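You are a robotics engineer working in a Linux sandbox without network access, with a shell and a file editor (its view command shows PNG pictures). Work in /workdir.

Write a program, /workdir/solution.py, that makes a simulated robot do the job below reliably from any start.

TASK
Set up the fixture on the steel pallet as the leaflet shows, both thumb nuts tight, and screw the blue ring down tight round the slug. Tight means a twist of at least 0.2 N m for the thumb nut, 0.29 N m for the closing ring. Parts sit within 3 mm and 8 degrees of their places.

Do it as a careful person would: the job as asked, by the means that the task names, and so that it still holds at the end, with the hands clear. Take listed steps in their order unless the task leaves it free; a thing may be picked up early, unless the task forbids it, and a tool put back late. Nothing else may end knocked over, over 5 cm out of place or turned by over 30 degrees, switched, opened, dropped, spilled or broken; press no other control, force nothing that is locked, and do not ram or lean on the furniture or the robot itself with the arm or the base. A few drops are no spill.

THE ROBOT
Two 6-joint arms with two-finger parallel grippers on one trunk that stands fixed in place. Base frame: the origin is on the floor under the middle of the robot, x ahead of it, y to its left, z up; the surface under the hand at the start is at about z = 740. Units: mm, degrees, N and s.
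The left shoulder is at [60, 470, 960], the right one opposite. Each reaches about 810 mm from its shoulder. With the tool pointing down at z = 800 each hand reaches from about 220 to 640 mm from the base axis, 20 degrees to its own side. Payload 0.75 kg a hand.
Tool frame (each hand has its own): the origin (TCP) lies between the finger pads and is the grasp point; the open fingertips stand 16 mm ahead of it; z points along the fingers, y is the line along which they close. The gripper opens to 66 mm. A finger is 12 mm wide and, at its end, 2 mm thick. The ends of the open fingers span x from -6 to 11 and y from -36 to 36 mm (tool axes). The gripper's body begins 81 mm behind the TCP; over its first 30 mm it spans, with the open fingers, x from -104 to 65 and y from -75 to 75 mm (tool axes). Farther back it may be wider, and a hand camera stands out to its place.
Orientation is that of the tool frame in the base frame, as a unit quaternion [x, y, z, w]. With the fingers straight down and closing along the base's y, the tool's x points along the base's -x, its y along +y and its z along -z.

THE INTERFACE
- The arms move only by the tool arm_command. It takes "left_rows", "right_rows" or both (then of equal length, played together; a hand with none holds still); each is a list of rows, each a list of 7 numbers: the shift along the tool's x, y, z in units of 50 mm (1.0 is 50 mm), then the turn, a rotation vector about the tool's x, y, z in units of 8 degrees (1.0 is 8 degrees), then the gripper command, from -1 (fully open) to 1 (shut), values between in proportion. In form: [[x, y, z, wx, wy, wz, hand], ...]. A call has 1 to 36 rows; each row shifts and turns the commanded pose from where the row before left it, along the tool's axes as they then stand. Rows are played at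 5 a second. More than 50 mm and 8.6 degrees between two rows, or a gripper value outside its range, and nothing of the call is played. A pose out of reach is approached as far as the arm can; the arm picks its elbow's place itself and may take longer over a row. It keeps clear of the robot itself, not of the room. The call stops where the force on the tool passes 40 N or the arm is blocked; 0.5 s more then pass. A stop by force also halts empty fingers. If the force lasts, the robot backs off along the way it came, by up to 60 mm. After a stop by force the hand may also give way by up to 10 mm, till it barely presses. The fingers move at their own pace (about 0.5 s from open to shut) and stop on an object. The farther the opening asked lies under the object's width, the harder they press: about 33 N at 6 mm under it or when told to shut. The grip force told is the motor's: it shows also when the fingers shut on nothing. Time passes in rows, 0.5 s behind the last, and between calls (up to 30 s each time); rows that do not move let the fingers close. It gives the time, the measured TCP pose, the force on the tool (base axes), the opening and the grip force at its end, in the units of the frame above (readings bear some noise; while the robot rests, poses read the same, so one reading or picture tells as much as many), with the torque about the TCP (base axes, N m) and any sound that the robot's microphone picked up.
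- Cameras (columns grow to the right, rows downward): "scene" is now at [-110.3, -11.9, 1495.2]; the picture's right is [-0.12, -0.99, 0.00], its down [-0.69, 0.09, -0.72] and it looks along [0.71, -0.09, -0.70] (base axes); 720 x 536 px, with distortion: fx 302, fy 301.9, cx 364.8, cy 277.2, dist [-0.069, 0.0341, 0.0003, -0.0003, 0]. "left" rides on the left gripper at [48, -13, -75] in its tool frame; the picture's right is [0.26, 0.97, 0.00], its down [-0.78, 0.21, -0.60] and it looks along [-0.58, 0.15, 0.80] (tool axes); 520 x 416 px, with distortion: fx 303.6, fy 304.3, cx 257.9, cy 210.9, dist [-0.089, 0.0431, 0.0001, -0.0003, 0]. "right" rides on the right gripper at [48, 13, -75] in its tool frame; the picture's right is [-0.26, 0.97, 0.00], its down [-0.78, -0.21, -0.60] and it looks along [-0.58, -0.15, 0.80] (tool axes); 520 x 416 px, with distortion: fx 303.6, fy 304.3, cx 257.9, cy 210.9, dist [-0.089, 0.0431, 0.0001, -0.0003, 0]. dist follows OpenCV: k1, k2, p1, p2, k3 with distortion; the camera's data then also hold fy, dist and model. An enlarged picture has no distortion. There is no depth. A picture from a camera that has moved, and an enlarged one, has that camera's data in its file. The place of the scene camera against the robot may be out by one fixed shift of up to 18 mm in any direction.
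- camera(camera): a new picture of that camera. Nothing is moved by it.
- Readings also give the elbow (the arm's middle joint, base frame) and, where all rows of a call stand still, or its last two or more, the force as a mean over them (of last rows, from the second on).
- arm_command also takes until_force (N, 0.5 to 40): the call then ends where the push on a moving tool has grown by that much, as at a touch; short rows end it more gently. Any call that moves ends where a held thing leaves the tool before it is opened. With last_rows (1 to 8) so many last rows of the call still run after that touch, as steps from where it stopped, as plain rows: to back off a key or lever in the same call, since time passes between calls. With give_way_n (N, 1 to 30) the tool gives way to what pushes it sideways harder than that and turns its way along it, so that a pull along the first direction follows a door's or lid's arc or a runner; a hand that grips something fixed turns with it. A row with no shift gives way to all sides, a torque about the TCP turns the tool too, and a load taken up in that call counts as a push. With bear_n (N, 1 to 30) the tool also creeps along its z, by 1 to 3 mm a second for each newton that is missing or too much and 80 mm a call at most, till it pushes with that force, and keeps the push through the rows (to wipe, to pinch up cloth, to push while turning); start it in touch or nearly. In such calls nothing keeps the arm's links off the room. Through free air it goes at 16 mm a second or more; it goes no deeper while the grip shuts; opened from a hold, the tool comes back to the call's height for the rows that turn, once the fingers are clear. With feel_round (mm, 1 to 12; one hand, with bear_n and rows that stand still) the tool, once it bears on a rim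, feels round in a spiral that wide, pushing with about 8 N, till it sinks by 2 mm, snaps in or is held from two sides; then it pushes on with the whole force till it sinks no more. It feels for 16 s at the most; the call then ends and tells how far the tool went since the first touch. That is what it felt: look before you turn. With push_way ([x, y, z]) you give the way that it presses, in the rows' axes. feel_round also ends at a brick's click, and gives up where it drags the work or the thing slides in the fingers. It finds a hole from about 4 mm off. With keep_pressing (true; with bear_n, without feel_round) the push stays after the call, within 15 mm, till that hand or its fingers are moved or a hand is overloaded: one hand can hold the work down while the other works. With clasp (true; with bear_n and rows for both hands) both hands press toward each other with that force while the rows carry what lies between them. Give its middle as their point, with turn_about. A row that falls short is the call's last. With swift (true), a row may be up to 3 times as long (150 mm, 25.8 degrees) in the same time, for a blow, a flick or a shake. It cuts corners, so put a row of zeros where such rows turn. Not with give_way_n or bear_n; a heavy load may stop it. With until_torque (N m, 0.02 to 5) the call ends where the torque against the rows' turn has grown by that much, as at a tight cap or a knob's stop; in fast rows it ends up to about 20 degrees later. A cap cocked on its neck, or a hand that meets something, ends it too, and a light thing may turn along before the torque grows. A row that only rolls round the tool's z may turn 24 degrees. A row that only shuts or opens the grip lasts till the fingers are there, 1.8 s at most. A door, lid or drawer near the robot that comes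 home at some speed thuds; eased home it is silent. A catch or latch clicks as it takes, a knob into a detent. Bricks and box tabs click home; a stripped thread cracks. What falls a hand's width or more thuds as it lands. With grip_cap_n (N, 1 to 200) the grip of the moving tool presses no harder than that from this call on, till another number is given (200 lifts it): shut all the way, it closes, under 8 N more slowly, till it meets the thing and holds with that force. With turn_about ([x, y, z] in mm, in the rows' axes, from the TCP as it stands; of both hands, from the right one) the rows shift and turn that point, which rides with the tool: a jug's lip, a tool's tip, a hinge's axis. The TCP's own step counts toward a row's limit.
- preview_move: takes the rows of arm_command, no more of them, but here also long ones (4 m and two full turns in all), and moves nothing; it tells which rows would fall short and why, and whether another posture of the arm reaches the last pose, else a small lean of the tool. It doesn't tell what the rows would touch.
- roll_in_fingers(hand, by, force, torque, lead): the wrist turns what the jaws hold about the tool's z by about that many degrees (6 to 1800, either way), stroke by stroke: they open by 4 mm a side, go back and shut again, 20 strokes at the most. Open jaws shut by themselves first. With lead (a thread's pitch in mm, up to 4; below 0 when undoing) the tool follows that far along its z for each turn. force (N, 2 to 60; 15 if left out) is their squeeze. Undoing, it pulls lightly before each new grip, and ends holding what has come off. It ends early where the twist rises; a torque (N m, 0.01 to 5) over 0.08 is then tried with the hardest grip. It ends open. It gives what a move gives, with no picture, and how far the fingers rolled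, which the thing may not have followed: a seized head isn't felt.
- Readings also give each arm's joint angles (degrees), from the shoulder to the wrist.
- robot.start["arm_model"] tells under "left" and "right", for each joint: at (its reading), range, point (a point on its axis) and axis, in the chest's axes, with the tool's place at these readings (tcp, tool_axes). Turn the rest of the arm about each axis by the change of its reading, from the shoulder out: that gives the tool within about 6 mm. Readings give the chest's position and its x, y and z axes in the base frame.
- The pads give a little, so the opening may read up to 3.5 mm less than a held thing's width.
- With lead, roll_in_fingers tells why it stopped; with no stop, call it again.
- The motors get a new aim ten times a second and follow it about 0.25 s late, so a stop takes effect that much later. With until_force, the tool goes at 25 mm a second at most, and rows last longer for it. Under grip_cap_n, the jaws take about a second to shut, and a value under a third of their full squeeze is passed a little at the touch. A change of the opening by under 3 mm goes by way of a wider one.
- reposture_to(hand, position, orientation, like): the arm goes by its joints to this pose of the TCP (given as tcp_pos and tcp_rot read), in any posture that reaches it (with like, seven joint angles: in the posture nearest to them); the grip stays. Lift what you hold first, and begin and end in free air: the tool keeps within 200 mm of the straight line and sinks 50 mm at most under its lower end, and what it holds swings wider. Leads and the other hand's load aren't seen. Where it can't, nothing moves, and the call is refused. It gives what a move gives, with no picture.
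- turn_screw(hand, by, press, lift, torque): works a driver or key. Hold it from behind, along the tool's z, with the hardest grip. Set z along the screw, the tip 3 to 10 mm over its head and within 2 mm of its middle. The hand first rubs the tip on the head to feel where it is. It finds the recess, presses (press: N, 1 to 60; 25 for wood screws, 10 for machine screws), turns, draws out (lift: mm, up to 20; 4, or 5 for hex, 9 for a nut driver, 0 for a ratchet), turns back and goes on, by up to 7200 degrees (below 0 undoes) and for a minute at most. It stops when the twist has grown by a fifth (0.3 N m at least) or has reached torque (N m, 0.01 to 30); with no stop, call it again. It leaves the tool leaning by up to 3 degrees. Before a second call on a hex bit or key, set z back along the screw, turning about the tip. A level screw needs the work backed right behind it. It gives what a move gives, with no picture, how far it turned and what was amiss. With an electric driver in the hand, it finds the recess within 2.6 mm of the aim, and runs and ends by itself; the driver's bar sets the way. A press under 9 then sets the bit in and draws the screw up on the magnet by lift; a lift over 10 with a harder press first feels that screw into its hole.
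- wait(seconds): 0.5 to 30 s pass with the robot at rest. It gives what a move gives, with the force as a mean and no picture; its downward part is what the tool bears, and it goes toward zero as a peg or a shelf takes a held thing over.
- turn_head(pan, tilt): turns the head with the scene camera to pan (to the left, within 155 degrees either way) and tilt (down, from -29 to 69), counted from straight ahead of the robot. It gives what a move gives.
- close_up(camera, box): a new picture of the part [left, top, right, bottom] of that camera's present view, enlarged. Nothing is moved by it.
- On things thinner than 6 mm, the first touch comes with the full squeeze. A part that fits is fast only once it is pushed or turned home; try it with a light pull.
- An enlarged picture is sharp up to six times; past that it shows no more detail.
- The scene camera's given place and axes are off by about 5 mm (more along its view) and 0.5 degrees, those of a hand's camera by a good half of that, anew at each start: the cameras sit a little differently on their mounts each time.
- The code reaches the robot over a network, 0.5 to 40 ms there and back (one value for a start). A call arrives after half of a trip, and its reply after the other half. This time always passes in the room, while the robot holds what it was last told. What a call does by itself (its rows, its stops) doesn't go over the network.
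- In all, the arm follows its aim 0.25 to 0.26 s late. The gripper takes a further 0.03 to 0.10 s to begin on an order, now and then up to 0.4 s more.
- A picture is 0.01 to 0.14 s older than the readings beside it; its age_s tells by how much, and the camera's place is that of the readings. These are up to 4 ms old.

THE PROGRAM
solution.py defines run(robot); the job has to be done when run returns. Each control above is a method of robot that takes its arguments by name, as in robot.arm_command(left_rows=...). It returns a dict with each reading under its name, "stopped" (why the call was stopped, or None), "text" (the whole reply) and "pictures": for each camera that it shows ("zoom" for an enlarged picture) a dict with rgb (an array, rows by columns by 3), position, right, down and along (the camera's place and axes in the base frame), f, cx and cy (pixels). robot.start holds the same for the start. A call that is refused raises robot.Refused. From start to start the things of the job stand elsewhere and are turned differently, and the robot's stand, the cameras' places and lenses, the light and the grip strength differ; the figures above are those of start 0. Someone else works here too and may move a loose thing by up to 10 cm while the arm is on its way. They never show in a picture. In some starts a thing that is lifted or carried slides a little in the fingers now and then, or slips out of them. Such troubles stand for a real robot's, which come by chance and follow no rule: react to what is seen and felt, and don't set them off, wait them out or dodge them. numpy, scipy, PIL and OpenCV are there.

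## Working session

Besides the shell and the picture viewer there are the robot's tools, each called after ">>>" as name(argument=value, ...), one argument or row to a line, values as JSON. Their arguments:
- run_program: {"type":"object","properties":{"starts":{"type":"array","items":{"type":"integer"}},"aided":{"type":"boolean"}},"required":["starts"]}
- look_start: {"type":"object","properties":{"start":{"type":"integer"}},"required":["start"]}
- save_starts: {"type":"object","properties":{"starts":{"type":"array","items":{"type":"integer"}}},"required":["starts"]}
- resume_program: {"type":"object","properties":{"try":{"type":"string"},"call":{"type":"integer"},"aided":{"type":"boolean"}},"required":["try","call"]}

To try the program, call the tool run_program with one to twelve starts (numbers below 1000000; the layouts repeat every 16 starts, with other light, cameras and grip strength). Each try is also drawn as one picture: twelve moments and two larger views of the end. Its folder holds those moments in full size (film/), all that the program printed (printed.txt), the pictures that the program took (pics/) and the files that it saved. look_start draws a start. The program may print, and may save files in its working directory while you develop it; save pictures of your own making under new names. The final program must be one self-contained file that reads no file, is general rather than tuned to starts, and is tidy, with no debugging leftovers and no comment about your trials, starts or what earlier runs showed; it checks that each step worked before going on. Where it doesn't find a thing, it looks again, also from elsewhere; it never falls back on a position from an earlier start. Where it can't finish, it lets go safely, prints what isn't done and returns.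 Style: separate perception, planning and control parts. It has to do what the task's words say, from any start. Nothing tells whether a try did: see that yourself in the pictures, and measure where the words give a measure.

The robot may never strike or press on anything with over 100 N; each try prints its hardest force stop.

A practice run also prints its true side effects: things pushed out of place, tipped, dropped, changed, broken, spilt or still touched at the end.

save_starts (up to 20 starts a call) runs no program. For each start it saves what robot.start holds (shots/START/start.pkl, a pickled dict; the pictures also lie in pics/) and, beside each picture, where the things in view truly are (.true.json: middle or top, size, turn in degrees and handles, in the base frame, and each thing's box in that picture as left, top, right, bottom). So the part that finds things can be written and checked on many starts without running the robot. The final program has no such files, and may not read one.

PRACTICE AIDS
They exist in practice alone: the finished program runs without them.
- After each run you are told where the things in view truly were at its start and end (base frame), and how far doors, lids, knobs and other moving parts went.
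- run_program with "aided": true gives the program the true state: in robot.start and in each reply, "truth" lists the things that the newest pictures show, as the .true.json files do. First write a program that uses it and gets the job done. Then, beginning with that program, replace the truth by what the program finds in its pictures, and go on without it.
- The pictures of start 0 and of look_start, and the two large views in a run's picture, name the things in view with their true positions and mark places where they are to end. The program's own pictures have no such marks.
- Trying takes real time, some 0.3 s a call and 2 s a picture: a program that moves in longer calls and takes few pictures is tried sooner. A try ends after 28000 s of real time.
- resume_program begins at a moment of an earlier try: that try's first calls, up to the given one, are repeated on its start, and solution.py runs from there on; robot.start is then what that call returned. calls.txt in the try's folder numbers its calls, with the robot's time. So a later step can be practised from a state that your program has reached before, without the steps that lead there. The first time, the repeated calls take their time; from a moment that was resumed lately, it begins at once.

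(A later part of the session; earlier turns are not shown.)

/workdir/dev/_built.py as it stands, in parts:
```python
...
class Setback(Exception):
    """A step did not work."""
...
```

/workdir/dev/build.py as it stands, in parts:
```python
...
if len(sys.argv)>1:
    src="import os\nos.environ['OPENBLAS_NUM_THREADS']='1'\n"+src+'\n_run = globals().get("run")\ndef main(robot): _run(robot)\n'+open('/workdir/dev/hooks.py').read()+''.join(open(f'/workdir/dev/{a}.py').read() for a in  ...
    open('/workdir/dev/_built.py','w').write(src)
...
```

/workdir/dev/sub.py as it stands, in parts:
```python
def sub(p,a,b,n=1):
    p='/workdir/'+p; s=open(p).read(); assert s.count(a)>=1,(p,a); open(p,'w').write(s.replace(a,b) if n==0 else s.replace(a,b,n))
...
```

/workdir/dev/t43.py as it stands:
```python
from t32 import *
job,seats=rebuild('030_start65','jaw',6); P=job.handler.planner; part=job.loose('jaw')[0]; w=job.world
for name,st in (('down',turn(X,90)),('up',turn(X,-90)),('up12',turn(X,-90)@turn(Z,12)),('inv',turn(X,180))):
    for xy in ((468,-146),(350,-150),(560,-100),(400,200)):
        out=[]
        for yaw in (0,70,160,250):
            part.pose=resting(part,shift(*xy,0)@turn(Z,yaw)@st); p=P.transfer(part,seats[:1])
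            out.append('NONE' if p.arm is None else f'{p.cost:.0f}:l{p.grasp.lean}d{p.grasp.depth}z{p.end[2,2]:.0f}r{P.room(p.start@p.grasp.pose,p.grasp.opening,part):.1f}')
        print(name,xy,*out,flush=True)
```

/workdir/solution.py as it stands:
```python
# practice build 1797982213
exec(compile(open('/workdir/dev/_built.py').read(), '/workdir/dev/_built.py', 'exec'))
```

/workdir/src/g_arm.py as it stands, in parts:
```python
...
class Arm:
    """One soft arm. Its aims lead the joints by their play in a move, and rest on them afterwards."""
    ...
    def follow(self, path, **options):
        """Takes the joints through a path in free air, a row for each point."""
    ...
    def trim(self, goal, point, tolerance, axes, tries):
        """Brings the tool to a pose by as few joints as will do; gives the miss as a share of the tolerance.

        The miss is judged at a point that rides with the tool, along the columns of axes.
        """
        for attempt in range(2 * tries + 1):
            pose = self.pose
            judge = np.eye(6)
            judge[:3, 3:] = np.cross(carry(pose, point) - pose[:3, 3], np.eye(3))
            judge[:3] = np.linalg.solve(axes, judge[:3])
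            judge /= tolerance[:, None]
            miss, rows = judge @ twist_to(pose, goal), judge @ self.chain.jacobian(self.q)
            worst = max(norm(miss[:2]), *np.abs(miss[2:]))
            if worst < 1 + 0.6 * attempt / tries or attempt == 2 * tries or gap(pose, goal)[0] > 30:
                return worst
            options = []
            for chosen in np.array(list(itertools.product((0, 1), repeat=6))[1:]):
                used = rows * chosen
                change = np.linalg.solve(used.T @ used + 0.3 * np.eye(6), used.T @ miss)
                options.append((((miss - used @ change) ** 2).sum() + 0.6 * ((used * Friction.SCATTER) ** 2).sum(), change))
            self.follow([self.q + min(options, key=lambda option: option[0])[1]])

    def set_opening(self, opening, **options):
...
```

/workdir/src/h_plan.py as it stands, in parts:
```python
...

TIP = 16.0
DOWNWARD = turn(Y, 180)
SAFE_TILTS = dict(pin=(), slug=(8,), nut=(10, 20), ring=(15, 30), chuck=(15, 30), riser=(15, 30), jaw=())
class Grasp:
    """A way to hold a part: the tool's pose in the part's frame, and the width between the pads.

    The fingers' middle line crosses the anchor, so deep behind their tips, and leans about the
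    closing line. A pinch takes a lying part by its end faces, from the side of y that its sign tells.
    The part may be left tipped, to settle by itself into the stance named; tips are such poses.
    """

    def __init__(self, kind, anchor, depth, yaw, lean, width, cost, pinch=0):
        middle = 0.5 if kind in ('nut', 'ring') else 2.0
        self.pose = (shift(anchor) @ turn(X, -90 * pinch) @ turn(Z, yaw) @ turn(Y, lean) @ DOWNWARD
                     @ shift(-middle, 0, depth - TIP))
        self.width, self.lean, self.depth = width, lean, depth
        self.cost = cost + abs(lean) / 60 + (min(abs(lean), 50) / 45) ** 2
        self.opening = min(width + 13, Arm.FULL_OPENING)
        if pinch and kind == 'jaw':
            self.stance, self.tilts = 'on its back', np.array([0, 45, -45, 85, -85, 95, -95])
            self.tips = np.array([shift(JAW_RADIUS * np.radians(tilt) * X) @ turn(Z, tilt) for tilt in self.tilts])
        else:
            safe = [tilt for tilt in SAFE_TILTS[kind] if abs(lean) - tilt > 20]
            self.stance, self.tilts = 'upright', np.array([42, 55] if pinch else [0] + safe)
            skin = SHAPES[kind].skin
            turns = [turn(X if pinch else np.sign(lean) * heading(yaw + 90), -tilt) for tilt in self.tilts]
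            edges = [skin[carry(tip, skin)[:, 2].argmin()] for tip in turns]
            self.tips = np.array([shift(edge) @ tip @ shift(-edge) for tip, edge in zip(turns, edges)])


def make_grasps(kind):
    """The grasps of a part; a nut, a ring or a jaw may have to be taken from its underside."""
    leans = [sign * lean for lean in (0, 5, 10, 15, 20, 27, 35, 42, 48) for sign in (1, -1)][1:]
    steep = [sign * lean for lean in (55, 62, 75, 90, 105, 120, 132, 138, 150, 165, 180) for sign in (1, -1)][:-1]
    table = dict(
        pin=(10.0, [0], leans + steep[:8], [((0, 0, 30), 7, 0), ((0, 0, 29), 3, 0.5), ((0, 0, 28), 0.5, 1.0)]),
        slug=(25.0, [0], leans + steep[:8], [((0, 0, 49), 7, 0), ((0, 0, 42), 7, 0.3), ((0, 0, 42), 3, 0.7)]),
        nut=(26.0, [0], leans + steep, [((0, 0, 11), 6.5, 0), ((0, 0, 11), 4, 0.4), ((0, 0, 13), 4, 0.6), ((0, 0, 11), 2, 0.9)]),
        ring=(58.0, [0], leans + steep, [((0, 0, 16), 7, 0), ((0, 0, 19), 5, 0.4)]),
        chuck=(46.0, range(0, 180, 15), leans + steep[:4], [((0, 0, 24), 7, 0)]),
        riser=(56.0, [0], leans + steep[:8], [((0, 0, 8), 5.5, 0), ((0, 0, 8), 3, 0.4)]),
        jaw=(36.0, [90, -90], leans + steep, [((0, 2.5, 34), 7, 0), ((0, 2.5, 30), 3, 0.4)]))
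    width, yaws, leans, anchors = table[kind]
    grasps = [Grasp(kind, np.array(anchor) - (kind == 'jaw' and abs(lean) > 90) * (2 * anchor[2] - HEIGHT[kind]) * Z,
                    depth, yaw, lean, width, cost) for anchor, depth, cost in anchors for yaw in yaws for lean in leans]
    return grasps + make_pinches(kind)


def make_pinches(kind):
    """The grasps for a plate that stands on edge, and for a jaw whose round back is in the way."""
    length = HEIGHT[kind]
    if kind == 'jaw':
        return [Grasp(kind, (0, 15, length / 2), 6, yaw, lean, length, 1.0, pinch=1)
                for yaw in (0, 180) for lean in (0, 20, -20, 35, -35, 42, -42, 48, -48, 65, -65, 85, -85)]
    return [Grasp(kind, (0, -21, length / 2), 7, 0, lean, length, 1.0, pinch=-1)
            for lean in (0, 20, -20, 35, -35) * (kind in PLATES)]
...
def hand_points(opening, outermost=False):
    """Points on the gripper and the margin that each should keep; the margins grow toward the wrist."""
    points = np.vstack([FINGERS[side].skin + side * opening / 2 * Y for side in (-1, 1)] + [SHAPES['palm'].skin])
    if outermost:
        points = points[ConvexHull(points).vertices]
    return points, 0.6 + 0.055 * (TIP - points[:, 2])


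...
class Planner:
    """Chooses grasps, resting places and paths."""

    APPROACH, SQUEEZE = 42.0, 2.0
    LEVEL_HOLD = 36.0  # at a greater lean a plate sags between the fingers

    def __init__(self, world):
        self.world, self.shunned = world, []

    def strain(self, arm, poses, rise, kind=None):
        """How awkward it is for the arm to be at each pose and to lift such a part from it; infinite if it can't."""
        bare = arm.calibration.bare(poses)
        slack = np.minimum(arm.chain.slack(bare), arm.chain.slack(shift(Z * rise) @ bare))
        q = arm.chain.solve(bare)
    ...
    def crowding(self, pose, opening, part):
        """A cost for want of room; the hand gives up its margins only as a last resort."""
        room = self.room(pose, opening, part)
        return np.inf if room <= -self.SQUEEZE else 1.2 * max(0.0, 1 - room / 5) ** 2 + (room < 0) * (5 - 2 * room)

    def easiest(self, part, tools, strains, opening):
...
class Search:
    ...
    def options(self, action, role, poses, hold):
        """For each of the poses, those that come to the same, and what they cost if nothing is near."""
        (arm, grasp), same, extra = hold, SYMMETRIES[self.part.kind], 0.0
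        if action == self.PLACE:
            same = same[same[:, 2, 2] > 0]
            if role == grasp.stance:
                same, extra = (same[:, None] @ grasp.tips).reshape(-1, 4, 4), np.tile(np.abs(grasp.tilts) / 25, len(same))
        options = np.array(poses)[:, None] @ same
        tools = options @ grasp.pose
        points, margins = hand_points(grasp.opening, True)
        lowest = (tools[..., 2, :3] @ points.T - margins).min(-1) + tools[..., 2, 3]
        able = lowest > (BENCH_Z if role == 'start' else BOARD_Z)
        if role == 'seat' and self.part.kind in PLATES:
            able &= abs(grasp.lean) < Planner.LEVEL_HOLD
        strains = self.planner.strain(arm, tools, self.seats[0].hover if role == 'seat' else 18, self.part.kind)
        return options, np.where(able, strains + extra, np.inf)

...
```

```bash
cd /workdir; cat > /tmp/ed.py <<'EOF'
import sys; sys.path.insert(0,'/workdir/dev')
from sub import *
sub('src/g_arm.py',"""            self.follow([self.q + min(options, key=lambda option: option[0])[1]])
""","""            if self.follow([self.q + min(options, key=lambda option: option[0])[1]]):
                raise Setback('the hand meets something')
""")
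sub('src/h_plan.py',"""    points = np.vstack([FINGERS[side].skin + side * opening / 2 * Y for side in (-1, 1)] + [SHAPES['palm'].skin])
""","""    fingers = [FINGERS[side].skin + side * (opening / 2 + FINGER_END) * Y for side in (-1, 1)]
    points = np.vstack(fingers + [SHAPES['palm'].skin])
""")
sub('src/h_plan.py',"TIP = 16.0\n","TIP, FINGER_END = 16.0, 1.7\n")
sub('src/h_plan.py',"""    The part may be left tipped, to settle by itself into the stance named; tips are such poses.
""","""    The part may be left tipped, to settle by itself into the stance named; tips are such poses.
    Only a firm grasp holds it steadily enough to go into its seat.
""")
sub('src/h_plan.py',"""        self.opening = min(width + 13, Arm.FULL_OPENING)
""","""        self.opening = min(width + 13, Arm.FULL_OPENING)
        self.firm = abs(lean) < 36 if kind in PLATES else kind != 'jaw' or yaw % 90 == 0
""")
sub('src/h_plan.py',"""    return grasps + make_pinches(kind)


def make_pinches(kind):
    \"\"\"The grasps for a plate that stands on edge, and for a jaw whose round back is in the way.\"\"\"
    length = HEIGHT[kind]
    if kind == 'jaw':
        return [Grasp(kind, (0, 15, length / 2), 6, yaw, lean, length, 1.0, pinch=1)
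                for yaw in (0, 180) for lean in (0, 20, -20, 35, -35, 42, -42, 48, -48, 65, -65, 85, -85)]
""","""    return grasps + make_odd_grasps(kind)


def make_odd_grasps(kind):
    \"\"\"The grasps for a plate that stands on edge, and for a jaw that lies on its face or askew on its back.\"\"\"
    length = HEIGHT[kind]
    if kind == 'jaw':
        skewed = [Grasp(kind, (0, 4, 34), 7, yaw, sign * lean, 36.0, 1.0)
                  for yaw in (75, -75, 105, -105) for lean in (42, 48, 55, 62) for sign in (1, -1)]
        return skewed + [Grasp(kind, (0, 15, length / 2), 6, yaw, lean, length, 1.0, pinch=1)
                         for yaw in (0, 180) for lean in (0, 20, -20, 35, -35, 42, -42, 48, -48, 65, -65, 85, -85)]
""")
sub('src/h_plan.py',"""    LEVEL_HOLD = 36.0  # at a greater lean a plate sags between the fingers
""","")
sub('src/h_plan.py',"""        able = lowest > (BENCH_Z if role == 'start' else BOARD_Z)
        if role == 'seat' and self.part.kind in PLATES:
            able &= abs(grasp.lean) < Planner.LEVEL_HOLD
""","""        able = (lowest > (BENCH_Z if role == 'start' else BOARD_Z)) & (grasp.firm or role != 'seat')
""")
EOF
cd dev; (python3 t43.py > /tmp/t43_before.txt 2>&1); cd ..; python3 /tmp/ed.py; grep -n "LEVEL_HOLD\|make_pinches\|\.trim(" src/*.py dev/hooks.py dev/e1*.py; cat /tmp/t43_before.txt
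```

```text
src/i_job.py:88:        arm.trim(part.pose @ grasp.pose, 10 * Z, spread((0.9, 0.9, 1.3), 1.5), np.eye(3), 4)
src/i_job.py:181:        return arm.trim(shift(gap_mm * arc) @ pose @ inverse(arm.hold), arm.hold[:3, 3], tolerance, np.c_[X, Y, arc], tries)
src/i_job.py:322:        arm.trim(self.part.pose @ self.first, 10 * Z, spread((0.8, 0.8, 1.8), (1.0, 1.0, 5)), np.eye(3), 4)
down (468, -146) 19:l35d6z-0r5.4 19:l35d6z-0r5.4 21:l0d6z0r6.9 19:l35d6z-0r5.4
down (350, -150) 21:l0d6z-0r6.9 21:l0d6z-0r6.9 18:l35d6z-0r5.4 21:l0d6z0r6.9
down (560, -100) 20:l35d6z-0r0.4 19:l35d6z-0r5.4 23:l-20d6z-0r5.3 19:l35d6z-0r5.4
down (400, 200) 19:l-42d6z-0r4.7 19:l-48d6z-0r4.7 22:l0d6z0r6.9 20:l48d6z-0r5.5
up (468, -146) 13:l-90d7z-0r8.5 9:l42d7z1r2.2 13:l-75d7z-0r7.6 13:l-75d7z-0r7.6
up (350, -150) 13:l-75d7z-0r7.6 13:l-75d7z-0r7.6 13:l-75d7z-0r7.6 8:l-48d7z1r4.9
up (560, -100) 14:l105d7z-0r7.6 14:l-75d7z-0r7.6 10:l-48d3z1r1.9 14:l-105d7z-0r7.3
up (400, 200) 10:l-48d3z1r3.9 14:l90d7z0r2.3 14:l-90d3z0r3.8 13:l-75d7z0r7.6
up12 (468, -146) 13:l-90d7z-0r3.6 13:l-90d7z-0r3.5 13:l90d7z-0r3.5 13:l-90d7z-0r3.6
up12 (350, -150) 13:l-90d7z-0r3.5 10:l48d3z1r2.3 13:l90d7z-0r3.5 8:l-48d3z1r5.3
up12 (560, -100) 18:l132d3z-0r2.1 NONE 13:l-75d7z-0r2.6 14:l-105d7z-0r2.4
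up12 (400, 200) 9:l-42d7z1r2.5 14:l90d7z0r3.5 14:l105d7z-0r2.6 13:l-90d7z0r3.5
inv (468, -146) 22:l-165d7z-1r19.1 17:l132d7z-0r4.8 18:l138d3z0r23.9 22:l-165d7z-1r25.0
inv (350, -150) 17:l-138d7z0r1.5 17:l138d3z0r5.7 23:l-165d7z-1r25.0 16:l-132d7z-0r8.0
inv (560, -100) 23:l-150d7z-1r25.0 23:l-150d3z-1r3.5 17:l138d3z0r9.5 24:l150d7z-1r9.7
inv (400, 200) 17:l-132d7z-0r8.8 23:l-165d7z-1r12.6 17:l-138d7z-0r1.8 23:l-165d7z-1r25.0
```

```bash
cd /workdir; cat > /tmp/ed.py <<'EOF'
import sys; sys.path.insert(0,'/workdir/dev')
from sub import *
sub('src/g_arm.py',"""                raise Setback('the hand meets something')
""","""                return np.inf
""")
sub('src/h_plan.py',"for lean in (42, 48, 55, 62) for sign","for lean in (42, 48, 62, 75, 90, 105) for sign")
EOF
python3 /tmp/ed.py; cd dev; (timeout 550 python3 t43.py > /tmp/t43_after.txt 2>&1 &) ; timeout 550 python3 t21.py $(seq 0 15) > /tmp/plan_after.txt 2>&1; cat /tmp/plan_after.txt; sleep 20; cat /tmp/t43_after.txt
```

```text
0 4s pin:r0.0(0,0) pin:l0.6(10,10) riser:l2.1(20,20) chuck:l1.7(14,27) nut:r0.2(0,0) [r0/305] nut:r0.7(5,5) [l0/305] jaw:r0.4(0,0) jaw:r0.8(0,0) slug:r0.9(15,15) ring:r0.5(25,0) [r0/305]
1 7s pin:r0.2(5,5) pin:r0.9(20,20) riser:l1.9(15,15) chuck:l1.2(27,27) nut:r0.1(0,0) [r0/305] nut:r2.0(27,27) [l0/305] jaw:r1.8(15,15) jaw:r2.0(20,20) slug:r9.5(1,0)>t90 slug:r4.4(42,48) ring:r0.5(15,15) [r-10/125]
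2 17s pin:r0.1(0,0) pin:r0.3(10,10) riser:l3.3(27,27) chuck:l2.2(27,27) nut:r0.2(1,0) [r0/305] nut:r9.6(29,42)>t20 nut:r1.0(15,15) [l-5/135] jaw:r0.7(5,5) jaw:r1.0(5,5) slug:r9.9(8,0)>t90 slug:r4.4(42,48) ring:r0.1(5,5) [r0/310]
3 6s pin:l0.0(0,0) pin:r1.2(27,27) riser:l0.8(13,0) chuck:l0.3(10,10) nut:r0.1(0,0) [l0/305] nut:r2.2(27,27) [l0/305] jaw:r2.6(27,27) jaw:r3.1(20,20) slug:l0.1(0,0) ring:l0.0(0,0) [l0/305]
4 13s pin:l0.1(0,0) pin:l0.4(10,10) riser:l0.6(0,0) chuck:l6.3(36,25)>t30 chuck:l0.1(5,5) nut:r0.9(10,10) [r-10/135] nut:r4.4(35,35) [l0/310] jaw:r2.8(0,0)> jaw:l0.6(0,0) jaw:r3.0(0,0)> jaw:l0.7(5,5) slug:l0.3(5,5) ring:r1.4(27,27) [l0/305]
5 8s pin:l0.0(0,0) pin:l0.7(15,15) riser:l0.6(0,0) chuck:l0.0(0,0) nut:l1.2(17,15) [l0/305] nut:r1.4(20,20) [l0/310] jaw:l2.8(20,20) jaw:r3.0(10,10)> jaw:l0.4(0,0) slug:r2.3(0,0)> slug:l0.1(0,0) ring:l1.0(20,20) [l0/305]
6 4s pin:r0.1(5,5) pin:r0.8(15,15) riser:l1.5(15,15) chuck:l1.3(27,27) nut:r0.1(0,0) [r0/310] nut:r0.3(5,5) [l0/305] jaw:r0.4(0,0) jaw:r0.8(0,0) slug:r0.3(5,5) ring:r3.1(19,42) [r0/310]
7 4s pin:l0.2(5,5) pin:l1.8(20,20) riser:l1.6(6,15) chuck:l0.6(15,15) nut:r0.1(0,0) [r0/305] nut:r0.6(5,5) [l0/305] jaw:r0.4(0,0) jaw:r0.8(0,0) slug:r0.1(0,0) ring:r1.9(12,27) [r0/305]
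8 15s pin:r0.0(0,0) pin:r0.6(15,15) riser:l7.6(31,5)> riser:r1.7(0,0) chuck:l6.9(37,40)>t15 chuck:r0.0(0,0) nut:r0.1(0,0) [r0/305] nut:l1.2(20,20) [r0/305] jaw:r0.4(0,0) jaw:r0.8(0,0) slug:r9.3(15,15)>t90 slug:r4.1(48,42) ring:r0.0(0,0) [r0/305]
9 3s pin:l0.2(5,5) pin:l0.9(20,20) riser:l1.3(15,15) chuck:l0.9(20,20) nut:l0.1(0,0) [l0/305] nut:r0.1(0,0) [r0/305] jaw:r1.9(20,20) jaw:r2.1(20,20) slug:r1.0(15,15) ring:r0.8(20,20) [l-10/125]
10 6s pin:l0.3(10,10) pin:l1.5(20,20) riser:l1.9(15,15) chuck:l0.8(15,15) nut:r0.2(0,0) [r0/305] nut:r2.1(27,27) [l0/305] jaw:r2.1(20,20) jaw:r2.4(20,20) slug:r1.2(15,15) ring:r9.5(43,45)>t30 ring:r0.6(15,15) [l-20/135]
11 7s pin:l0.0(0,0) pin:l0.2(5,5) riser:l0.6(0,0) chuck:l0.1(0,0) nut:l1.0(5,5) [l0/310] nut:r2.4(0,0)> nut:l0.1(0,0) [l0/305] jaw:l0.5(0,0) jaw:r2.7(0,0)> jaw:l0.4(0,0) slug:l0.1(0,0) ring:l1.5(27,27) [l0/310]
12 5s pin:r0.0(0,0) pin:r0.3(10,10) riser:l2.2(28,20) chuck:l3.5(35,35) nut:r0.1(0,0) [r0/305] nut:r0.5(5,5) [l0/310] jaw:r0.4(0,0) jaw:r0.8(0,0) slug:r0.1(0,0) ring:r0.5(15,15) [r0/305]
13 21s pin:l0.0(0,0) pin:l0.0(0,0) riser:l0.5(0,0) chuck:l0.1(0,0) nut:r1.2(20,20) [l0/305] nut:l19.4(24,15)>t90 nut:l4.0(48,42) [l0/305] jaw:r2.7(27,27) jaw:r2.8(0,0)> jaw:l0.5(0,0) slug:r1.2(20,20) ring:r1.5(3,27) [l0/305]
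14 20s pin:l0.0(0,0) pin:l0.1(0,0) riser:l0.4(0,0) chuck:l3.2(35,35) nut:r0.1(0,0) [l0/305] nut:r15.7(41,48)>t90 nut:l6.0(50,42) [l0/310] jaw:r2.4(20,20) jaw:r2.8(20,20) slug:l0.3(0,0) ring:r0.6(15,15) [l0/305]
15 6s pin:l0.2(5,5) pin:l0.8(20,20) riser:l1.3(0,0)> riser:l1.3(10,10) chuck:l0.4(10,10) nut:r0.1(0,0) [r0/310] nut:r2.1(27,27) [l0/305] jaw:r1.8(15,15) jaw:r2.0(15,15) slug:r0.9(15,15) ring:l2.8(35,35) [l-10/135]
down (468, -146) 19:l35d6z-0r5.4 19:l35d6z-0r5.4 21:l0d6z0r6.9 19:l35d6z-0r5.4
down (350, -150) 21:l0d6z-0r6.9 21:l0d6z-0r6.9 18:l35d6z-0r5.4 21:l0d6z0r6.9
down (560, -100) 20:l35d6z-0r0.4 19:l35d6z-0r5.4 23:l-20d6z-0r5.3 19:l35d6z-0r5.4
down (400, 200) 19:l-42d6z-0r4.7 19:l-48d6z-0r4.7 22:l0d6z0r6.9 20:l48d6z-0r5.5
up (468, -146) 13:l-90d7z-0r8.5 10:l48d7z1r1.1 13:l-75d7z-0r7.6 13:l-75d7z-0r7.6
up (350, -150) 13:l-75d7z-0r7.6 13:l-75d7z-0r7.6 13:l90d7z-0r8.5 8:l-48d7z1r4.9
up (560, -100) 14:l105d7z-0r7.6 14:l-75d7z-0r7.6 10:l-48d3z1r1.5 14:l-105d7z-0r7.3
up (400, 200) 10:l-48d7z1r1.6 14:l90d3z0r5.5 14:l105d7z-0r7.6 13:l-75d7z0r7.6
up12 (468, -146) 13:l-90d7z-0r3.2 10:l48d7z1r1.7 10:l48d7z1r3.8 13:l-90d7z-0r3.2
up12 (350, -150) 13:l-90d7z-0r3.2 10:l48d3z1r2.3 14:l90d7z-0r3.2 9:l-48d3z1r4.9
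up12 (560, -100) 17:l132d3z-0r3.2 NONE 14:l62d3z0r4.9 14:l-105d3z-0r5.8
up12 (400, 200) 9:l-42d7z1r2.2 14:l90d7z0r3.2 14:l105d7z-0r2.3 13:l-90d7z0r3.2
inv (468, -146) 22:l-165d7z-1r19.1 17:l132d7z-0r3.2 18:l138d3z0r23.9 22:l-165d7z-1r25.0
```

```bash
cd /workdir; cat dev/build.py; python3 dev/build.py; wc solution.py; grep -n "say(\|# dev\|open(\|pickle\|import " solution.py; sed -n 1,60p solution.py; python3 -c "import pyflakes" 
```

```text
import sys,glob,time
src=''.join(open(f).read() for f in sorted(glob.glob('/workdir/src/[a-z]_*.py')))
if len(sys.argv)>1:
    src="import os\nos.environ['OPENBLAS_NUM_THREADS']='1'\n"+src+'\n_run = globals().get("run")\ndef main(robot): _run(robot)\n'+open('/workdir/dev/hooks.py').read()+''.join(open(f'/workdir/dev/{a}.py').read() for a in sys.argv[1:] if a!='-')
    open('/workdir/dev/_built.py','w').write(src)
    src=f"# practice build {time.time():.0f}\nexec(compile(open('/workdir/dev/_built.py').read(), '/workdir/dev/_built.py', 'exec'))\n"
else:
    src=''.join(l for l in src.splitlines(True) if not l.lstrip().startswith('say(') and not l.rstrip().endswith('# dev'))
open('/workdir/solution.py','w').write(src)
  2768  16308 136104 solution.py
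7:import functools
8:import itertools
10:import cv2
11:import numpy as np
12:from scipy.spatial import ConvexHull
13:from scipy.spatial.transform import Rotation
2406:    def lower_and_open(self, arm):
2749:            for action in (self.handler.withdraw, lambda arm: arm.load and self.handler.lower_and_open(arm), self.handler.park):
"""Builds the slug fixture on the steel pallet with two soft arms.

The file has five parts: geometry (poses and part models), perception (fitting the
models to pictures), control (driving the arms), planning (grasps and paths) and the
job itself. Lengths are in mm, angles in degrees unless a name says otherwise.
"""
import functools
import itertools

import cv2
import numpy as np
from scipy.spatial import ConvexHull
from scipy.spatial.transform import Rotation


class Setback(Exception):
    """A step did not work."""


# =====================================================================================
# GEOMETRY
# =====================================================================================

X, Y, Z = np.eye(3)


def unit(v):
    v = np.asarray(v, float)
    return v / np.maximum(np.linalg.norm(v, axis=-1, keepdims=True), 1e-12)


def norm(v):
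    return float(np.linalg.norm(v))


def frame(rotation=None, origin=(0, 0, 0)):
    pose = np.eye(4)
    if rotation is not None:
        pose[:3, :3] = rotation
    pose[:3, 3] = origin
    return pose


def shift(x, y=None, z=None):
    return frame(origin=x if y is None else (x, y, z))


def turn(axis, angle, about=(0, 0, 0)):
    rotation = cv2.Rodrigues(unit(axis) * np.radians(angle))[0]
    return frame(rotation, np.asarray(about) - rotation @ about)


def inverse(pose):
    return frame(pose[:3, :3].T, -pose[:3, :3].T @ pose[:3, 3])


def carry(pose, points):
    return np.asarray(points) @ pose[:3, :3].T + pose[:3, 3]

Traceback (most recent call last):
  File "<string>", line 1, in <module>
    import pyflakes
ModuleNotFoundError: No module named 'pyflakes'
```

>>> run_program(
  starts=[113,103,105,106,107,108,110,111],
)

```text
start 113: the program ran to its end; ended at 971 s after 648 calls; force stops 0; side effects: none; picture: runs/033_start113/film.png
truly, at the start (base frame, mm): dowel pin middle [369.0, -3.0, 778.0], turned -20.0 degrees; dowel pin middle [320.0, -109.0, 778.0], turned -105.0 degrees; riser plate middle [459.0, 202.0, 765.0], turned -99.0 degrees; chuck body middle [554.0, 88.0, 776.0], turned 96.0 degrees; soft jaw middle [450.0, -135.0, 777.0], turned -90.0 degrees; soft jaw middle [450.0, -210.0, 777.0], turned -90.0 degrees; slim aluminium slug middle [276.0, 36.0, 753.0], turned -91.0 degrees; thumb nut middle [327.0, -219.0, 766.0], turned -82.0 degrees; thumb nut middle [489.0, -199.0, 766.0], turned -169.0 degrees; closing ring middle [584.0, -204.0, 773.0], turned 154.0 degrees; steel pallet middle [450.0, 0.0, 792.0], turned -90.0 degrees; fixture kit board middle [460.0, 0.0, 759.0], turned -90.0 degrees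; knurled collet nut middle [540.0, 380.0, 752.0], turned 90.0 degrees
truly, at the end (base frame, mm): dowel pin middle [451.0, 38.0, 784.0], turned -54.0 degrees; dowel pin middle [450.0, -38.0, 784.0], turned -79.0 degrees; riser plate middle [450.0, -1.0, 787.0], turned -90.0 degrees; chuck body middle [451.0, -1.0, 812.0], turned 90.0 degrees; soft jaw middle [461.0, -1.0, 825.0], turned -90.0 degrees; slim aluminium slug middle [451.0, 0.0, 835.0], turned 57.0 degrees; thumb nut middle [450.0, -62.0, 814.0], turned -117.0 degrees; thumb nut middle [450.0, 62.0, 814.0], turned 79.0 degrees; closing ring middle [451.0, -1.0, 833.0], turned 143.0 degrees; white banded end mill middle [559.0, 449.0, 781.0], turned -90.0 degrees; yellow collet middle [559.0, 501.0, 760.0], turned -90.0 degrees; knurled collet nut middle [540.0, 380.0, 752.0], turned 90.0 degrees; yellow banded spot drill middle [607.0, 449.0, 781.0], turned -90.0 degrees; blue collet middle [607.0, 501.0, 760.0], turned -90.0 degrees; knurled collet nut middle [606.0, 380.0, 752.0], turned 90.0 degrees; red banded ball mill middle [655.0, 449.0, 781.0], turned -90.0 degrees
The fixture is set up, and both nuts and the ring are tight.

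start 103: the program ran to its end; ended at 910 s after 634 calls; force stops 0; side effects: none; picture: runs/033_start103/film.png
truly, at the start (base frame, mm): dowel pin middle [289.0, 209.0, 778.0], turned -47.0 degrees; dowel pin middle [288.0, 171.0, 778.0], turned -62.0 degrees; riser plate middle [403.0, 250.0, 760.0], turned 79.0 degrees; chuck body middle [508.0, 73.0, 776.0], turned 93.0 degrees; soft jaw middle [400.0, -185.0, 777.0], turned -90.0 degrees; soft jaw middle [400.0, -260.0, 777.0], turned -90.0 degrees; slim aluminium slug middle [466.0, -270.0, 787.0], turned 25.0 degrees; thumb nut middle [511.0, -337.0, 748.0], turned -120.0 degrees; thumb nut middle [585.0, -286.0, 748.0], turned 55.0 degrees; closing ring middle [572.0, -193.0, 768.0], turned 120.0 degrees; steel pallet middle [400.0, -50.0, 792.0], turned -90.0 degrees; fixture kit board middle [410.0, -50.0, 759.0], turned -90.0 degrees; knurled collet nut middle [490.0, 330.0, 752.0], turned 90.0 degrees; knurled collet nut middle [556.0, 330.0, 752.0], turned 90.0 degrees; white banded end mill middle [509.0, 399.0, 781.0], turned -90.0 degrees; fixture leaflet middle [741.0, 59.0, 873.0], turned -91.0 degrees
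truly, at the end (base frame, mm): dowel pin middle [400.0, -12.0, 784.0], turned -98.0 degrees; dowel pin middle [400.0, -88.0, 784.0], turned 58.0 degrees; riser plate middle [400.0, -51.0, 787.0], turned -90.0 degrees; chuck body middle [400.0, -50.0, 812.0], turned 90.0 degrees; soft jaw middle [390.0, -51.0, 825.0], turned 89.0 degrees; soft jaw middle [410.0, -51.0, 825.0], turned -89.0 degrees; slim aluminium slug middle [400.0, -51.0, 835.0], turned -3.0 degrees; thumb nut middle [400.0, 12.0, 814.0], turned -169.0 degrees; thumb nut middle [399.0, -112.0, 814.0], turned 64.0 degrees; closing ring middle [400.0, -50.0, 833.0], turned 109.0 degrees; white banded end mill middle [509.0, 399.0, 781.0], turned -90.0 degrees; yellow collet middle [509.0, 451.0, 760.0], turned -90.0 degrees; yellow banded spot drill middle [557.0, 399.0, 781.0], turned -90.0 degrees; knurled collet nut middle [490.0, 330.0, 752.0], turned 90.0 degrees; blue collet middle [557.0, 451.0, 760.0], turned -90.0 degrees; red banded ball mill middle [605.0, 399.0, 781.0], turned -90.0 degrees
Trying again, because the jaw slipped out of the fingers.
Trying again, because the slug slipped out of the fingers.
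The fixture is set up, and both nuts and the ring are tight.

start 105: the program ran to its end; ended at 957 s after 646 calls; force stops 0; side effects: none; picture: runs/033_start105/film.png
truly, at the start (base frame, mm): dowel pin middle [395.0, 177.0, 778.0], turned 127.0 degrees; dowel pin middle [330.0, 141.0, 778.0], turned -80.0 degrees; riser plate middle [464.0, 268.0, 765.0], turned 139.0 degrees; chuck body middle [588.0, 126.0, 776.0], turned -84.0 degrees; soft jaw middle [450.0, -135.0, 777.0], turned -90.0 degrees; soft jaw middle [450.0, -210.0, 777.0], turned -90.0 degrees; slim aluminium slug middle [290.0, -186.0, 769.0], turned 164.0 degrees; thumb nut middle [347.0, 76.0, 766.0], turned 152.0 degrees; thumb nut middle [356.0, -248.0, 766.0], turned 75.0 degrees; closing ring middle [602.0, -143.0, 773.0], turned -105.0 degrees; steel pallet middle [450.0, 0.0, 792.0], turned -90.0 degrees; fixture kit board middle [460.0, 0.0, 759.0], turned -90.0 degrees; knurled collet nut middle [540.0, 380.0, 752.0], turned 90.0 degrees
truly, at the end (base frame, mm): dowel pin middle [450.0, 38.0, 784.0], turned 80.0 degrees; dowel pin middle [449.0, -38.0, 784.0], turned -95.0 degrees; riser plate middle [449.0, 0.0, 787.0], turned 90.0 degrees; chuck body middle [450.0, -1.0, 812.0], turned -90.0 degrees; soft jaw middle [440.0, 0.0, 825.0], turned 90.0 degrees; soft jaw middle [460.0, -1.0, 825.0], turned -92.0 degrees; slim aluminium slug middle [450.0, 0.0, 835.0], turned 149.0 degrees; thumb nut middle [450.0, 62.0, 814.0], turned 143.0 degrees; thumb nut middle [450.0, -62.0, 814.0], turned 50.0 degrees; closing ring middle [450.0, -1.0, 833.0], turned -120.0 degrees; white banded end mill middle [559.0, 449.0, 781.0], turned -90.0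 degrees; yellow collet middle [559.0, 501.0, 760.0], turned -90.0 degrees; knurled collet nut middle [540.0, 380.0, 752.0], turned 90.0 degrees; yellow banded spot drill middle [607.0, 449.0, 781.0], turned -90.0 degrees; blue collet middle [607.0, 501.0, 760.0], turned -90.0 degrees; knurled collet nut middle [606.0, 380.0, 752.0], turned 90.0 degrees
The fixture is set up, and both nuts and the ring are tight.

start 106: the program ran to its end; ended at 996 s after 671 calls; force stops 0; side effects: none; picture: runs/033_start106/film.png
truly, at the start (base frame, mm): dowel pin middle [336.0, 259.0, 778.0], turned 87.0 degrees; dowel pin middle [322.0, 197.0, 778.0], turned -19.0 degrees; riser plate middle [448.0, 212.0, 765.0], turned -96.0 degrees; chuck body middle [548.0, 265.0, 776.0], turned -109.0 degrees; soft jaw middle [450.0, -135.0, 777.0], turned -90.0 degrees; soft jaw middle [450.0, -210.0, 777.0], turned -90.0 degrees; slim aluminium slug middle [314.0, 60.0, 787.0], turned -5.0 degrees; thumb nut middle [346.0, -39.0, 766.0], turned -119.0 degrees; thumb nut middle [638.0, -223.0, 748.0], turned 8.0 degrees; closing ring middle [622.0, -54.0, 768.0], turned 56.0 degrees; steel pallet middle [450.0, 0.0, 792.0], turned -90.0 degrees; fixture kit board middle [460.0, 0.0, 759.0], turned -90.0 degrees; knurled collet nut middle [540.0, 380.0, 752.0], turned 90.0 degrees
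truly, at the end (base frame, mm): dowel pin middle [450.0, -39.0, 784.0], turned 42.0 degrees; dowel pin middle [450.0, 37.0, 784.0], turned -58.0 degrees; riser plate middle [449.0, 0.0, 787.0], turned 90.0 degrees; chuck body middle [450.0, -1.0, 812.0], turned -90.0 degrees; soft jaw middle [460.0, -1.0, 825.0], turned -90.0 degrees; slim aluminium slug middle [450.0, -1.0, 835.0], turned -19.0 degrees; thumb nut middle [449.0, -62.0, 814.0], turned -168.0 degrees; thumb nut middle [450.0, 62.0, 814.0], turned 36.0 degrees; closing ring middle [450.0, -1.0, 833.0], turned -84.0 degrees; white banded end mill middle [559.0, 449.0, 781.0], turned -90.0 degrees; yellow collet middle [559.0, 501.0, 760.0], turned -90.0 degrees; knurled collet nut middle [540.0, 380.0, 752.0], turned 90.0 degrees; yellow banded spot drill middle [607.0, 449.0, 781.0], turned -90.0 degrees; blue collet middle [607.0, 501.0, 760.0], turned -90.0 degrees; knurled collet nut middle [606.0, 380.0, 752.0], turned 90.0 degrees; red banded ball mill middle [655.0, 449.0, 781.0], turned -90.0 degrees
The fixture is set up, and both nuts and the ring are tight.

start 107: the program ran to its end; ended at 785 s after 565 calls; force stops 0; side effects: none; picture: runs/033_start107/film.png
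truly, at the start (base frame, mm): dowel pin middle [550.0, 166.0, 778.0], turned 25.0 degrees; dowel pin middle [504.0, 190.0, 778.0], turned 34.0 degrees; riser plate middle [379.0, 387.0, 765.0], turned 98.0 degrees; chuck body middle [544.0, 379.0, 776.0], turned -132.0 degrees; soft jaw middle [400.0, 15.0, 777.0], turned -90.0 degrees; soft jaw middle [400.0, -60.0, 777.0], turned -90.0 degrees; slim aluminium slug middle [365.0, 19.0, 787.0], turned -89.0 degrees; thumb nut middle [241.0, -79.0, 748.0], turned -178.0 degrees; thumb nut middle [451.0, -81.0, 766.0], turned -120.0 degrees; closing ring middle [511.0, -10.0, 773.0], turned 105.0 degrees; knurled collet nut middle [490.0, 530.0, 752.0], turned 90.0 degrees; steel pallet middle [400.0, 150.0, 792.0], turned -90.0 degrees; fixture kit board middle [410.0, 150.0, 759.0], turned -90.0 degrees; knurled collet nut middle [556.0, 530.0, 752.0], turned 90.0 degrees; white banded end mill middle [509.0, 599.0, 781.0], turned -90.0 degrees; yellow banded spot drill middle [557.0, 599.0, 781.0], turned -90.0 degrees
truly, at the end (base frame, mm): dowel pin middle [400.0, 189.0, 784.0], turned -34.0 degrees; dowel pin middle [400.0, 113.0, 784.0], turned -29.0 degrees; riser plate middle [400.0, 151.0, 787.0], turned 90.0 degrees; chuck body middle [400.0, 151.0, 812.0], turned -90.0 degrees; slim aluminium slug middle [400.0, 152.0, 835.0], turned -59.0 degrees; thumb nut middle [400.0, 213.0, 814.0], turned -48.0 degrees; thumb nut middle [399.0, 89.0, 814.0], turned -127.0 degrees; closing ring middle [400.0, 151.0, 833.0], turned 105.0 degrees; knurled collet nut middle [490.0, 530.0, 752.0], turned 90.0 degrees; white banded end mill middle [509.0, 599.0, 781.0], turned -90.0 degrees; yellow banded spot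 drill middle [557.0, 599.0, 781.0], turned -90.0 degrees; knurled collet nut middle [556.0, 530.0, 752.0], turned 90.0 degrees; yellow collet middle [509.0, 651.0, 760.0], turned -90.0 degrees; red banded ball mill middle [605.0, 599.0, 781.0], turned -90.0 degrees; blue collet middle [557.0, 651.0, 760.0], turned -90.0 degrees; knurled collet nut middle [622.0, 530.0, 752.0], turned 90.0 degrees
Trying again, because the riser is not where it was.
The fixture is set up, and both nuts and the ring are tight.

start 108: the program ran to its end; ended at 847 s after 593 calls; force stops 0; side effects: none; picture: runs/033_start108/film.png
truly, at the start (base frame, mm): dowel pin middle [331.0, -130.0, 778.0], turned -25.0 degrees; dowel pin middle [491.0, -65.0, 778.0], turned -136.0 degrees; riser plate middle [348.0, 244.0, 759.0], turned 18.0 degrees; chuck body middle [541.0, 44.0, 776.0], turned -179.0 degrees; soft jaw middle [400.0, -185.0, 777.0], turned -90.0 degrees; soft jaw middle [400.0, -260.0, 777.0], turned -90.0 degrees; slim aluminium slug middle [444.0, -262.0, 787.0], turned 9.0 degrees; thumb nut middle [548.0, -303.0, 766.0], turned -1.0 degrees; thumb nut middle [358.0, -273.0, 766.0], turned -159.0 degrees; closing ring middle [553.0, -99.0, 773.0], turned -121.0 degrees; steel pallet middle [400.0, -50.0, 792.0], turned -90.0 degrees; fixture kit board middle [410.0, -50.0, 759.0], turned -90.0 degrees; fixture leaflet middle [730.0, 75.0, 873.0], turned -90.0 degrees; knurled collet nut middle [490.0, 330.0, 752.0], turned 90.0 degrees; knurled collet nut middle [556.0, 330.0, 752.0], turned 90.0 degrees
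truly, at the end (base frame, mm): dowel pin middle [399.0, -12.0, 784.0], turned 16.0 degrees; dowel pin middle [399.0, -88.0, 784.0], turned -95.0 degrees; riser plate middle [399.0, -51.0, 787.0], turned -90.0 degrees; chuck body middle [399.0, -51.0, 812.0], turned 90.0 degrees; soft jaw middle [389.0, -51.0, 825.0], turned 90.0 degrees; soft jaw middle [410.0, -51.0, 825.0], turned -90.0 degrees; slim aluminium slug middle [400.0, -50.0, 835.0], turned 40.0 degrees; thumb nut middle [399.0, 12.0, 814.0], turned 3.0 degrees; thumb nut middle [399.0, -112.0, 814.0], turned -164.0 degrees; closing ring middle [399.0, -51.0, 833.0], turned -120.0 degrees; white banded end mill middle [509.0, 399.0, 781.0], turned -90.0 degrees; yellow collet middle [509.0, 451.0, 760.0], turned -90.0 degrees; yellow banded spot drill middle [557.0, 399.0, 781.0], turned -90.0 degrees; blue collet middle [557.0, 451.0, 760.0], turned -90.0 degrees; knurled collet nut middle [490.0, 330.0, 752.0], turned 90.0 degrees; red banded ball mill middle [605.0, 399.0, 781.0], turned -90.0 degrees
Trying again, because the riser is not where it was.
Trying again, because the riser is not where it was.
The fixture is set up, and both nuts and the ring are tight.

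start 110: the program ran to its end; ended at 1009 s after 667 calls; force stops 0; side effects: none; picture: runs/033_start110/film.png
truly, at the start (base frame, mm): dowel pin middle [470.0, 215.0, 778.0], turned -169.0 degrees; dowel pin middle [511.0, 215.0, 778.0], turned -15.0 degrees; riser plate middle [495.0, 315.0, 765.0], turned -27.0 degrees; chuck body middle [541.0, 16.0, 776.0], turned -97.0 degrees; soft jaw middle [400.0, -85.0, 777.0], turned -90.0 degrees; soft jaw middle [400.0, -160.0, 777.0], turned -90.0 degrees; slim aluminium slug middle [550.0, 171.0, 787.0], turned 94.0 degrees; thumb nut middle [417.0, -262.0, 748.0], turned -85.0 degrees; thumb nut middle [352.0, -160.0, 766.0], turned 86.0 degrees; closing ring middle [528.0, -173.0, 773.0], turned 92.0 degrees; steel pallet middle [400.0, 50.0, 792.0], turned -90.0 degrees; fixture kit board middle [410.0, 50.0, 759.0], turned -90.0 degrees; knurled collet nut middle [490.0, 430.0, 752.0], turned 90.0 degrees; fixture leaflet middle [705.0, 132.0, 873.0], turned -88.0 degrees; knurled collet nut middle [556.0, 430.0, 752.0], turned 90.0 degrees; white banded end mill middle [509.0, 499.0, 781.0], turned -90.0 degrees
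truly, at the end (base frame, mm): dowel pin middle [399.0, 12.0, 784.0], turned 127.0 degrees; dowel pin middle [399.0, 88.0, 784.0], turned -76.0 degrees; riser plate middle [400.0, 50.0, 787.0], turned -90.0 degrees; chuck body middle [399.0, 50.0, 812.0], turned -90.0 degrees; soft jaw middle [410.0, 50.0, 825.0], turned -90.0 degrees; slim aluminium slug middle [399.0, 50.0, 835.0], turned 77.0 degrees; thumb nut middle [399.0, 113.0, 814.0], turned 148.0 degrees; thumb nut middle [399.0, -11.0, 814.0], turned 65.0 degrees; closing ring middle [399.0, 50.0, 833.0], turned 91.0 degrees; white banded end mill middle [509.0, 499.0, 781.0], turned -90.0 degrees; knurled collet nut middle [490.0, 430.0, 752.0], turned 90.0 degrees; yellow collet middle [509.0, 551.0, 760.0], turned -90.0 degrees; yellow banded spot drill middle [557.0, 499.0, 781.0], turned -90.0 degrees; blue collet middle [557.0, 551.0, 760.0], turned -90.0 degrees; knurled collet nut middle [556.0, 430.0, 752.0], turned 90.0 degrees; red banded ball mill middle [605.0, 499.0, 781.0], turned -90.0 degrees
The fixture is set up, and both nuts and the ring are tight.

start 111: the program ran to its end; ended at 956 s after 650 calls; force stops 0; side effects: none; picture: runs/033_start111/film.png
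truly, at the start (base frame, mm): dowel pin middle [328.0, 105.0, 778.0], turned 147.0 degrees; dowel pin middle [543.0, 86.0, 778.0], turned 111.0 degrees; riser plate middle [406.0, 192.0, 765.0], turned 90.0 degrees; chuck body middle [609.0, 257.0, 776.0], turned 105.0 degrees; soft jaw middle [450.0, -135.0, 777.0], turned -90.0 degrees; soft jaw middle [450.0, -210.0, 777.0], turned -90.0 degrees; slim aluminium slug middle [591.0, -157.0, 787.0], turned 148.0 degrees; thumb nut middle [530.0, -183.0, 766.0], turned 44.0 degrees; thumb nut middle [328.0, -152.0, 766.0], turned 10.0 degrees; closing ring middle [583.0, 20.0, 773.0], turned 59.0 degrees; steel pallet middle [450.0, 0.0, 792.0], turned -90.0 degrees; fixture kit board middle [460.0, 0.0, 759.0], turned -90.0 degrees; knurled collet nut middle [540.0, 380.0, 752.0], turned 90.0 degrees
truly, at the end (base frame, mm): dowel pin middle [450.0, 38.0, 784.0], turned 121.0 degrees; dowel pin middle [450.0, -38.0, 784.0], turned 108.0 degrees; riser plate middle [450.0, 0.0, 787.0], turned 90.0 degrees; chuck body middle [451.0, -1.0, 812.0], turned 90.0 degrees; soft jaw middle [460.0, -1.0, 825.0], turned -91.0 degrees; slim aluminium slug middle [451.0, -1.0, 835.0], turned 164.0 degrees; thumb nut middle [449.0, -62.0, 814.0], turned 24.0 degrees; thumb nut middle [450.0, 62.0, 814.0], turned 108.0 degrees; closing ring middle [451.0, -1.0, 833.0], turned 44.0 degrees; white banded end mill middle [559.0, 449.0, 781.0], turned -90.0 degrees; yellow collet middle [559.0, 501.0, 760.0], turned -90.0 degrees; knurled collet nut middle [540.0, 380.0, 752.0], turned 90.0 degrees; yellow banded spot drill middle [607.0, 449.0, 781.0], turned -90.0 degrees; blue collet middle [607.0, 501.0, 760.0], turned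 -90.0 degrees; knurled collet nut middle [606.0, 380.0, 752.0], turned 90.0 degrees; red banded ball mill middle [655.0, 449.0, 781.0], turned -90.0 degrees
The fixture is set up, and both nuts and the ring are tight.
```

View /workdir/runs/033_start107/film.png

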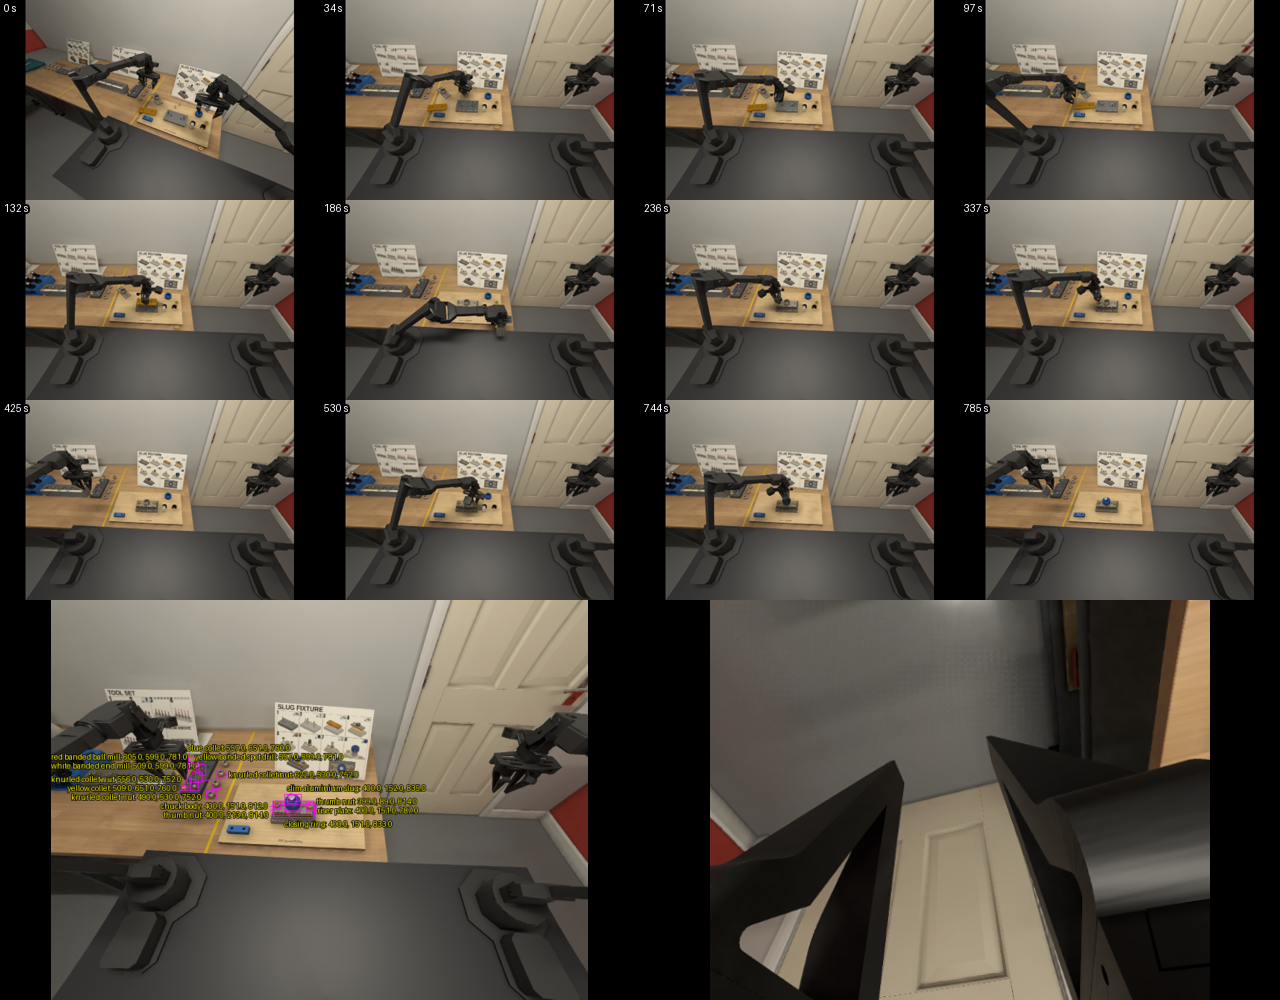

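```bash
cd /workdir; cp solution.py /tmp/solution_033.py; rm -rf /tmp/src_033; cp -r src /tmp/src_033; ls runs/033_start107 runs/033_start107/film; ls runs/033_start107/pics | wc -l; head -20 runs/033_start107/calls.txt | cut -c1-200; df -h /workdir | tail -1
```

```text
runs/033_start107:
calls.txt
film
film.png
pics
printed.txt
solution.py

runs/033_start107/film:
00_0s.png
01_34s.png
02_71s.png
03_97s.png
04_132s.png
05_186s.png
06_236s.png
07_337s.png
08_425s.png
09_530s.png
10_744s.png
11_785s.png
430
1 0.9 s arm_command
2 0.9 s close_up
3 1.9 s arm_command
4 1.9 s close_up
5 5.5 s arm_command
6 6.7 s arm_command
7 6.7 s close_up
8 7.6 s arm_command
9 7.6 s close_up
10 12.2 s arm_command
11 13.5 s turn_head
12 13.5 s close_up
13 13.5 s close_up
14 13.5 s close_up
15 13.6 s close_up
16 13.6 s close_up
17 13.6 s close_up
18 13.6 s close_up
19 28.6 s arm_command
20 28.6 s close_up
/dev/vda        252G  9.9G   72G  13% /
```

```bash
cd /workdir; ls runs/033_start107/pics | tail -6; cat runs/033_start107/pics/$(ls runs/033_start107/pics | grep json | tail -1); echo; grep -v "arm_command\|close_up" runs/033_start108/calls.txt | head
```

```text
608_zoom.json
608_zoom.png
609_zoom.json
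609_zoom.png
610_zoom.json
610_zoom.png
{"position": [-118.7, 4.8, 1482.6], "right": [0.054, -0.9985, 0.0], "down": [-0.7863, -0.0425, -0.6164], "along": [0.6155, 0.0333, -0.7874], "f": 1826.0, "cx": 605.4, "cy": 310.2, "age_s": 0.028}
11 14.2 s turn_head
```

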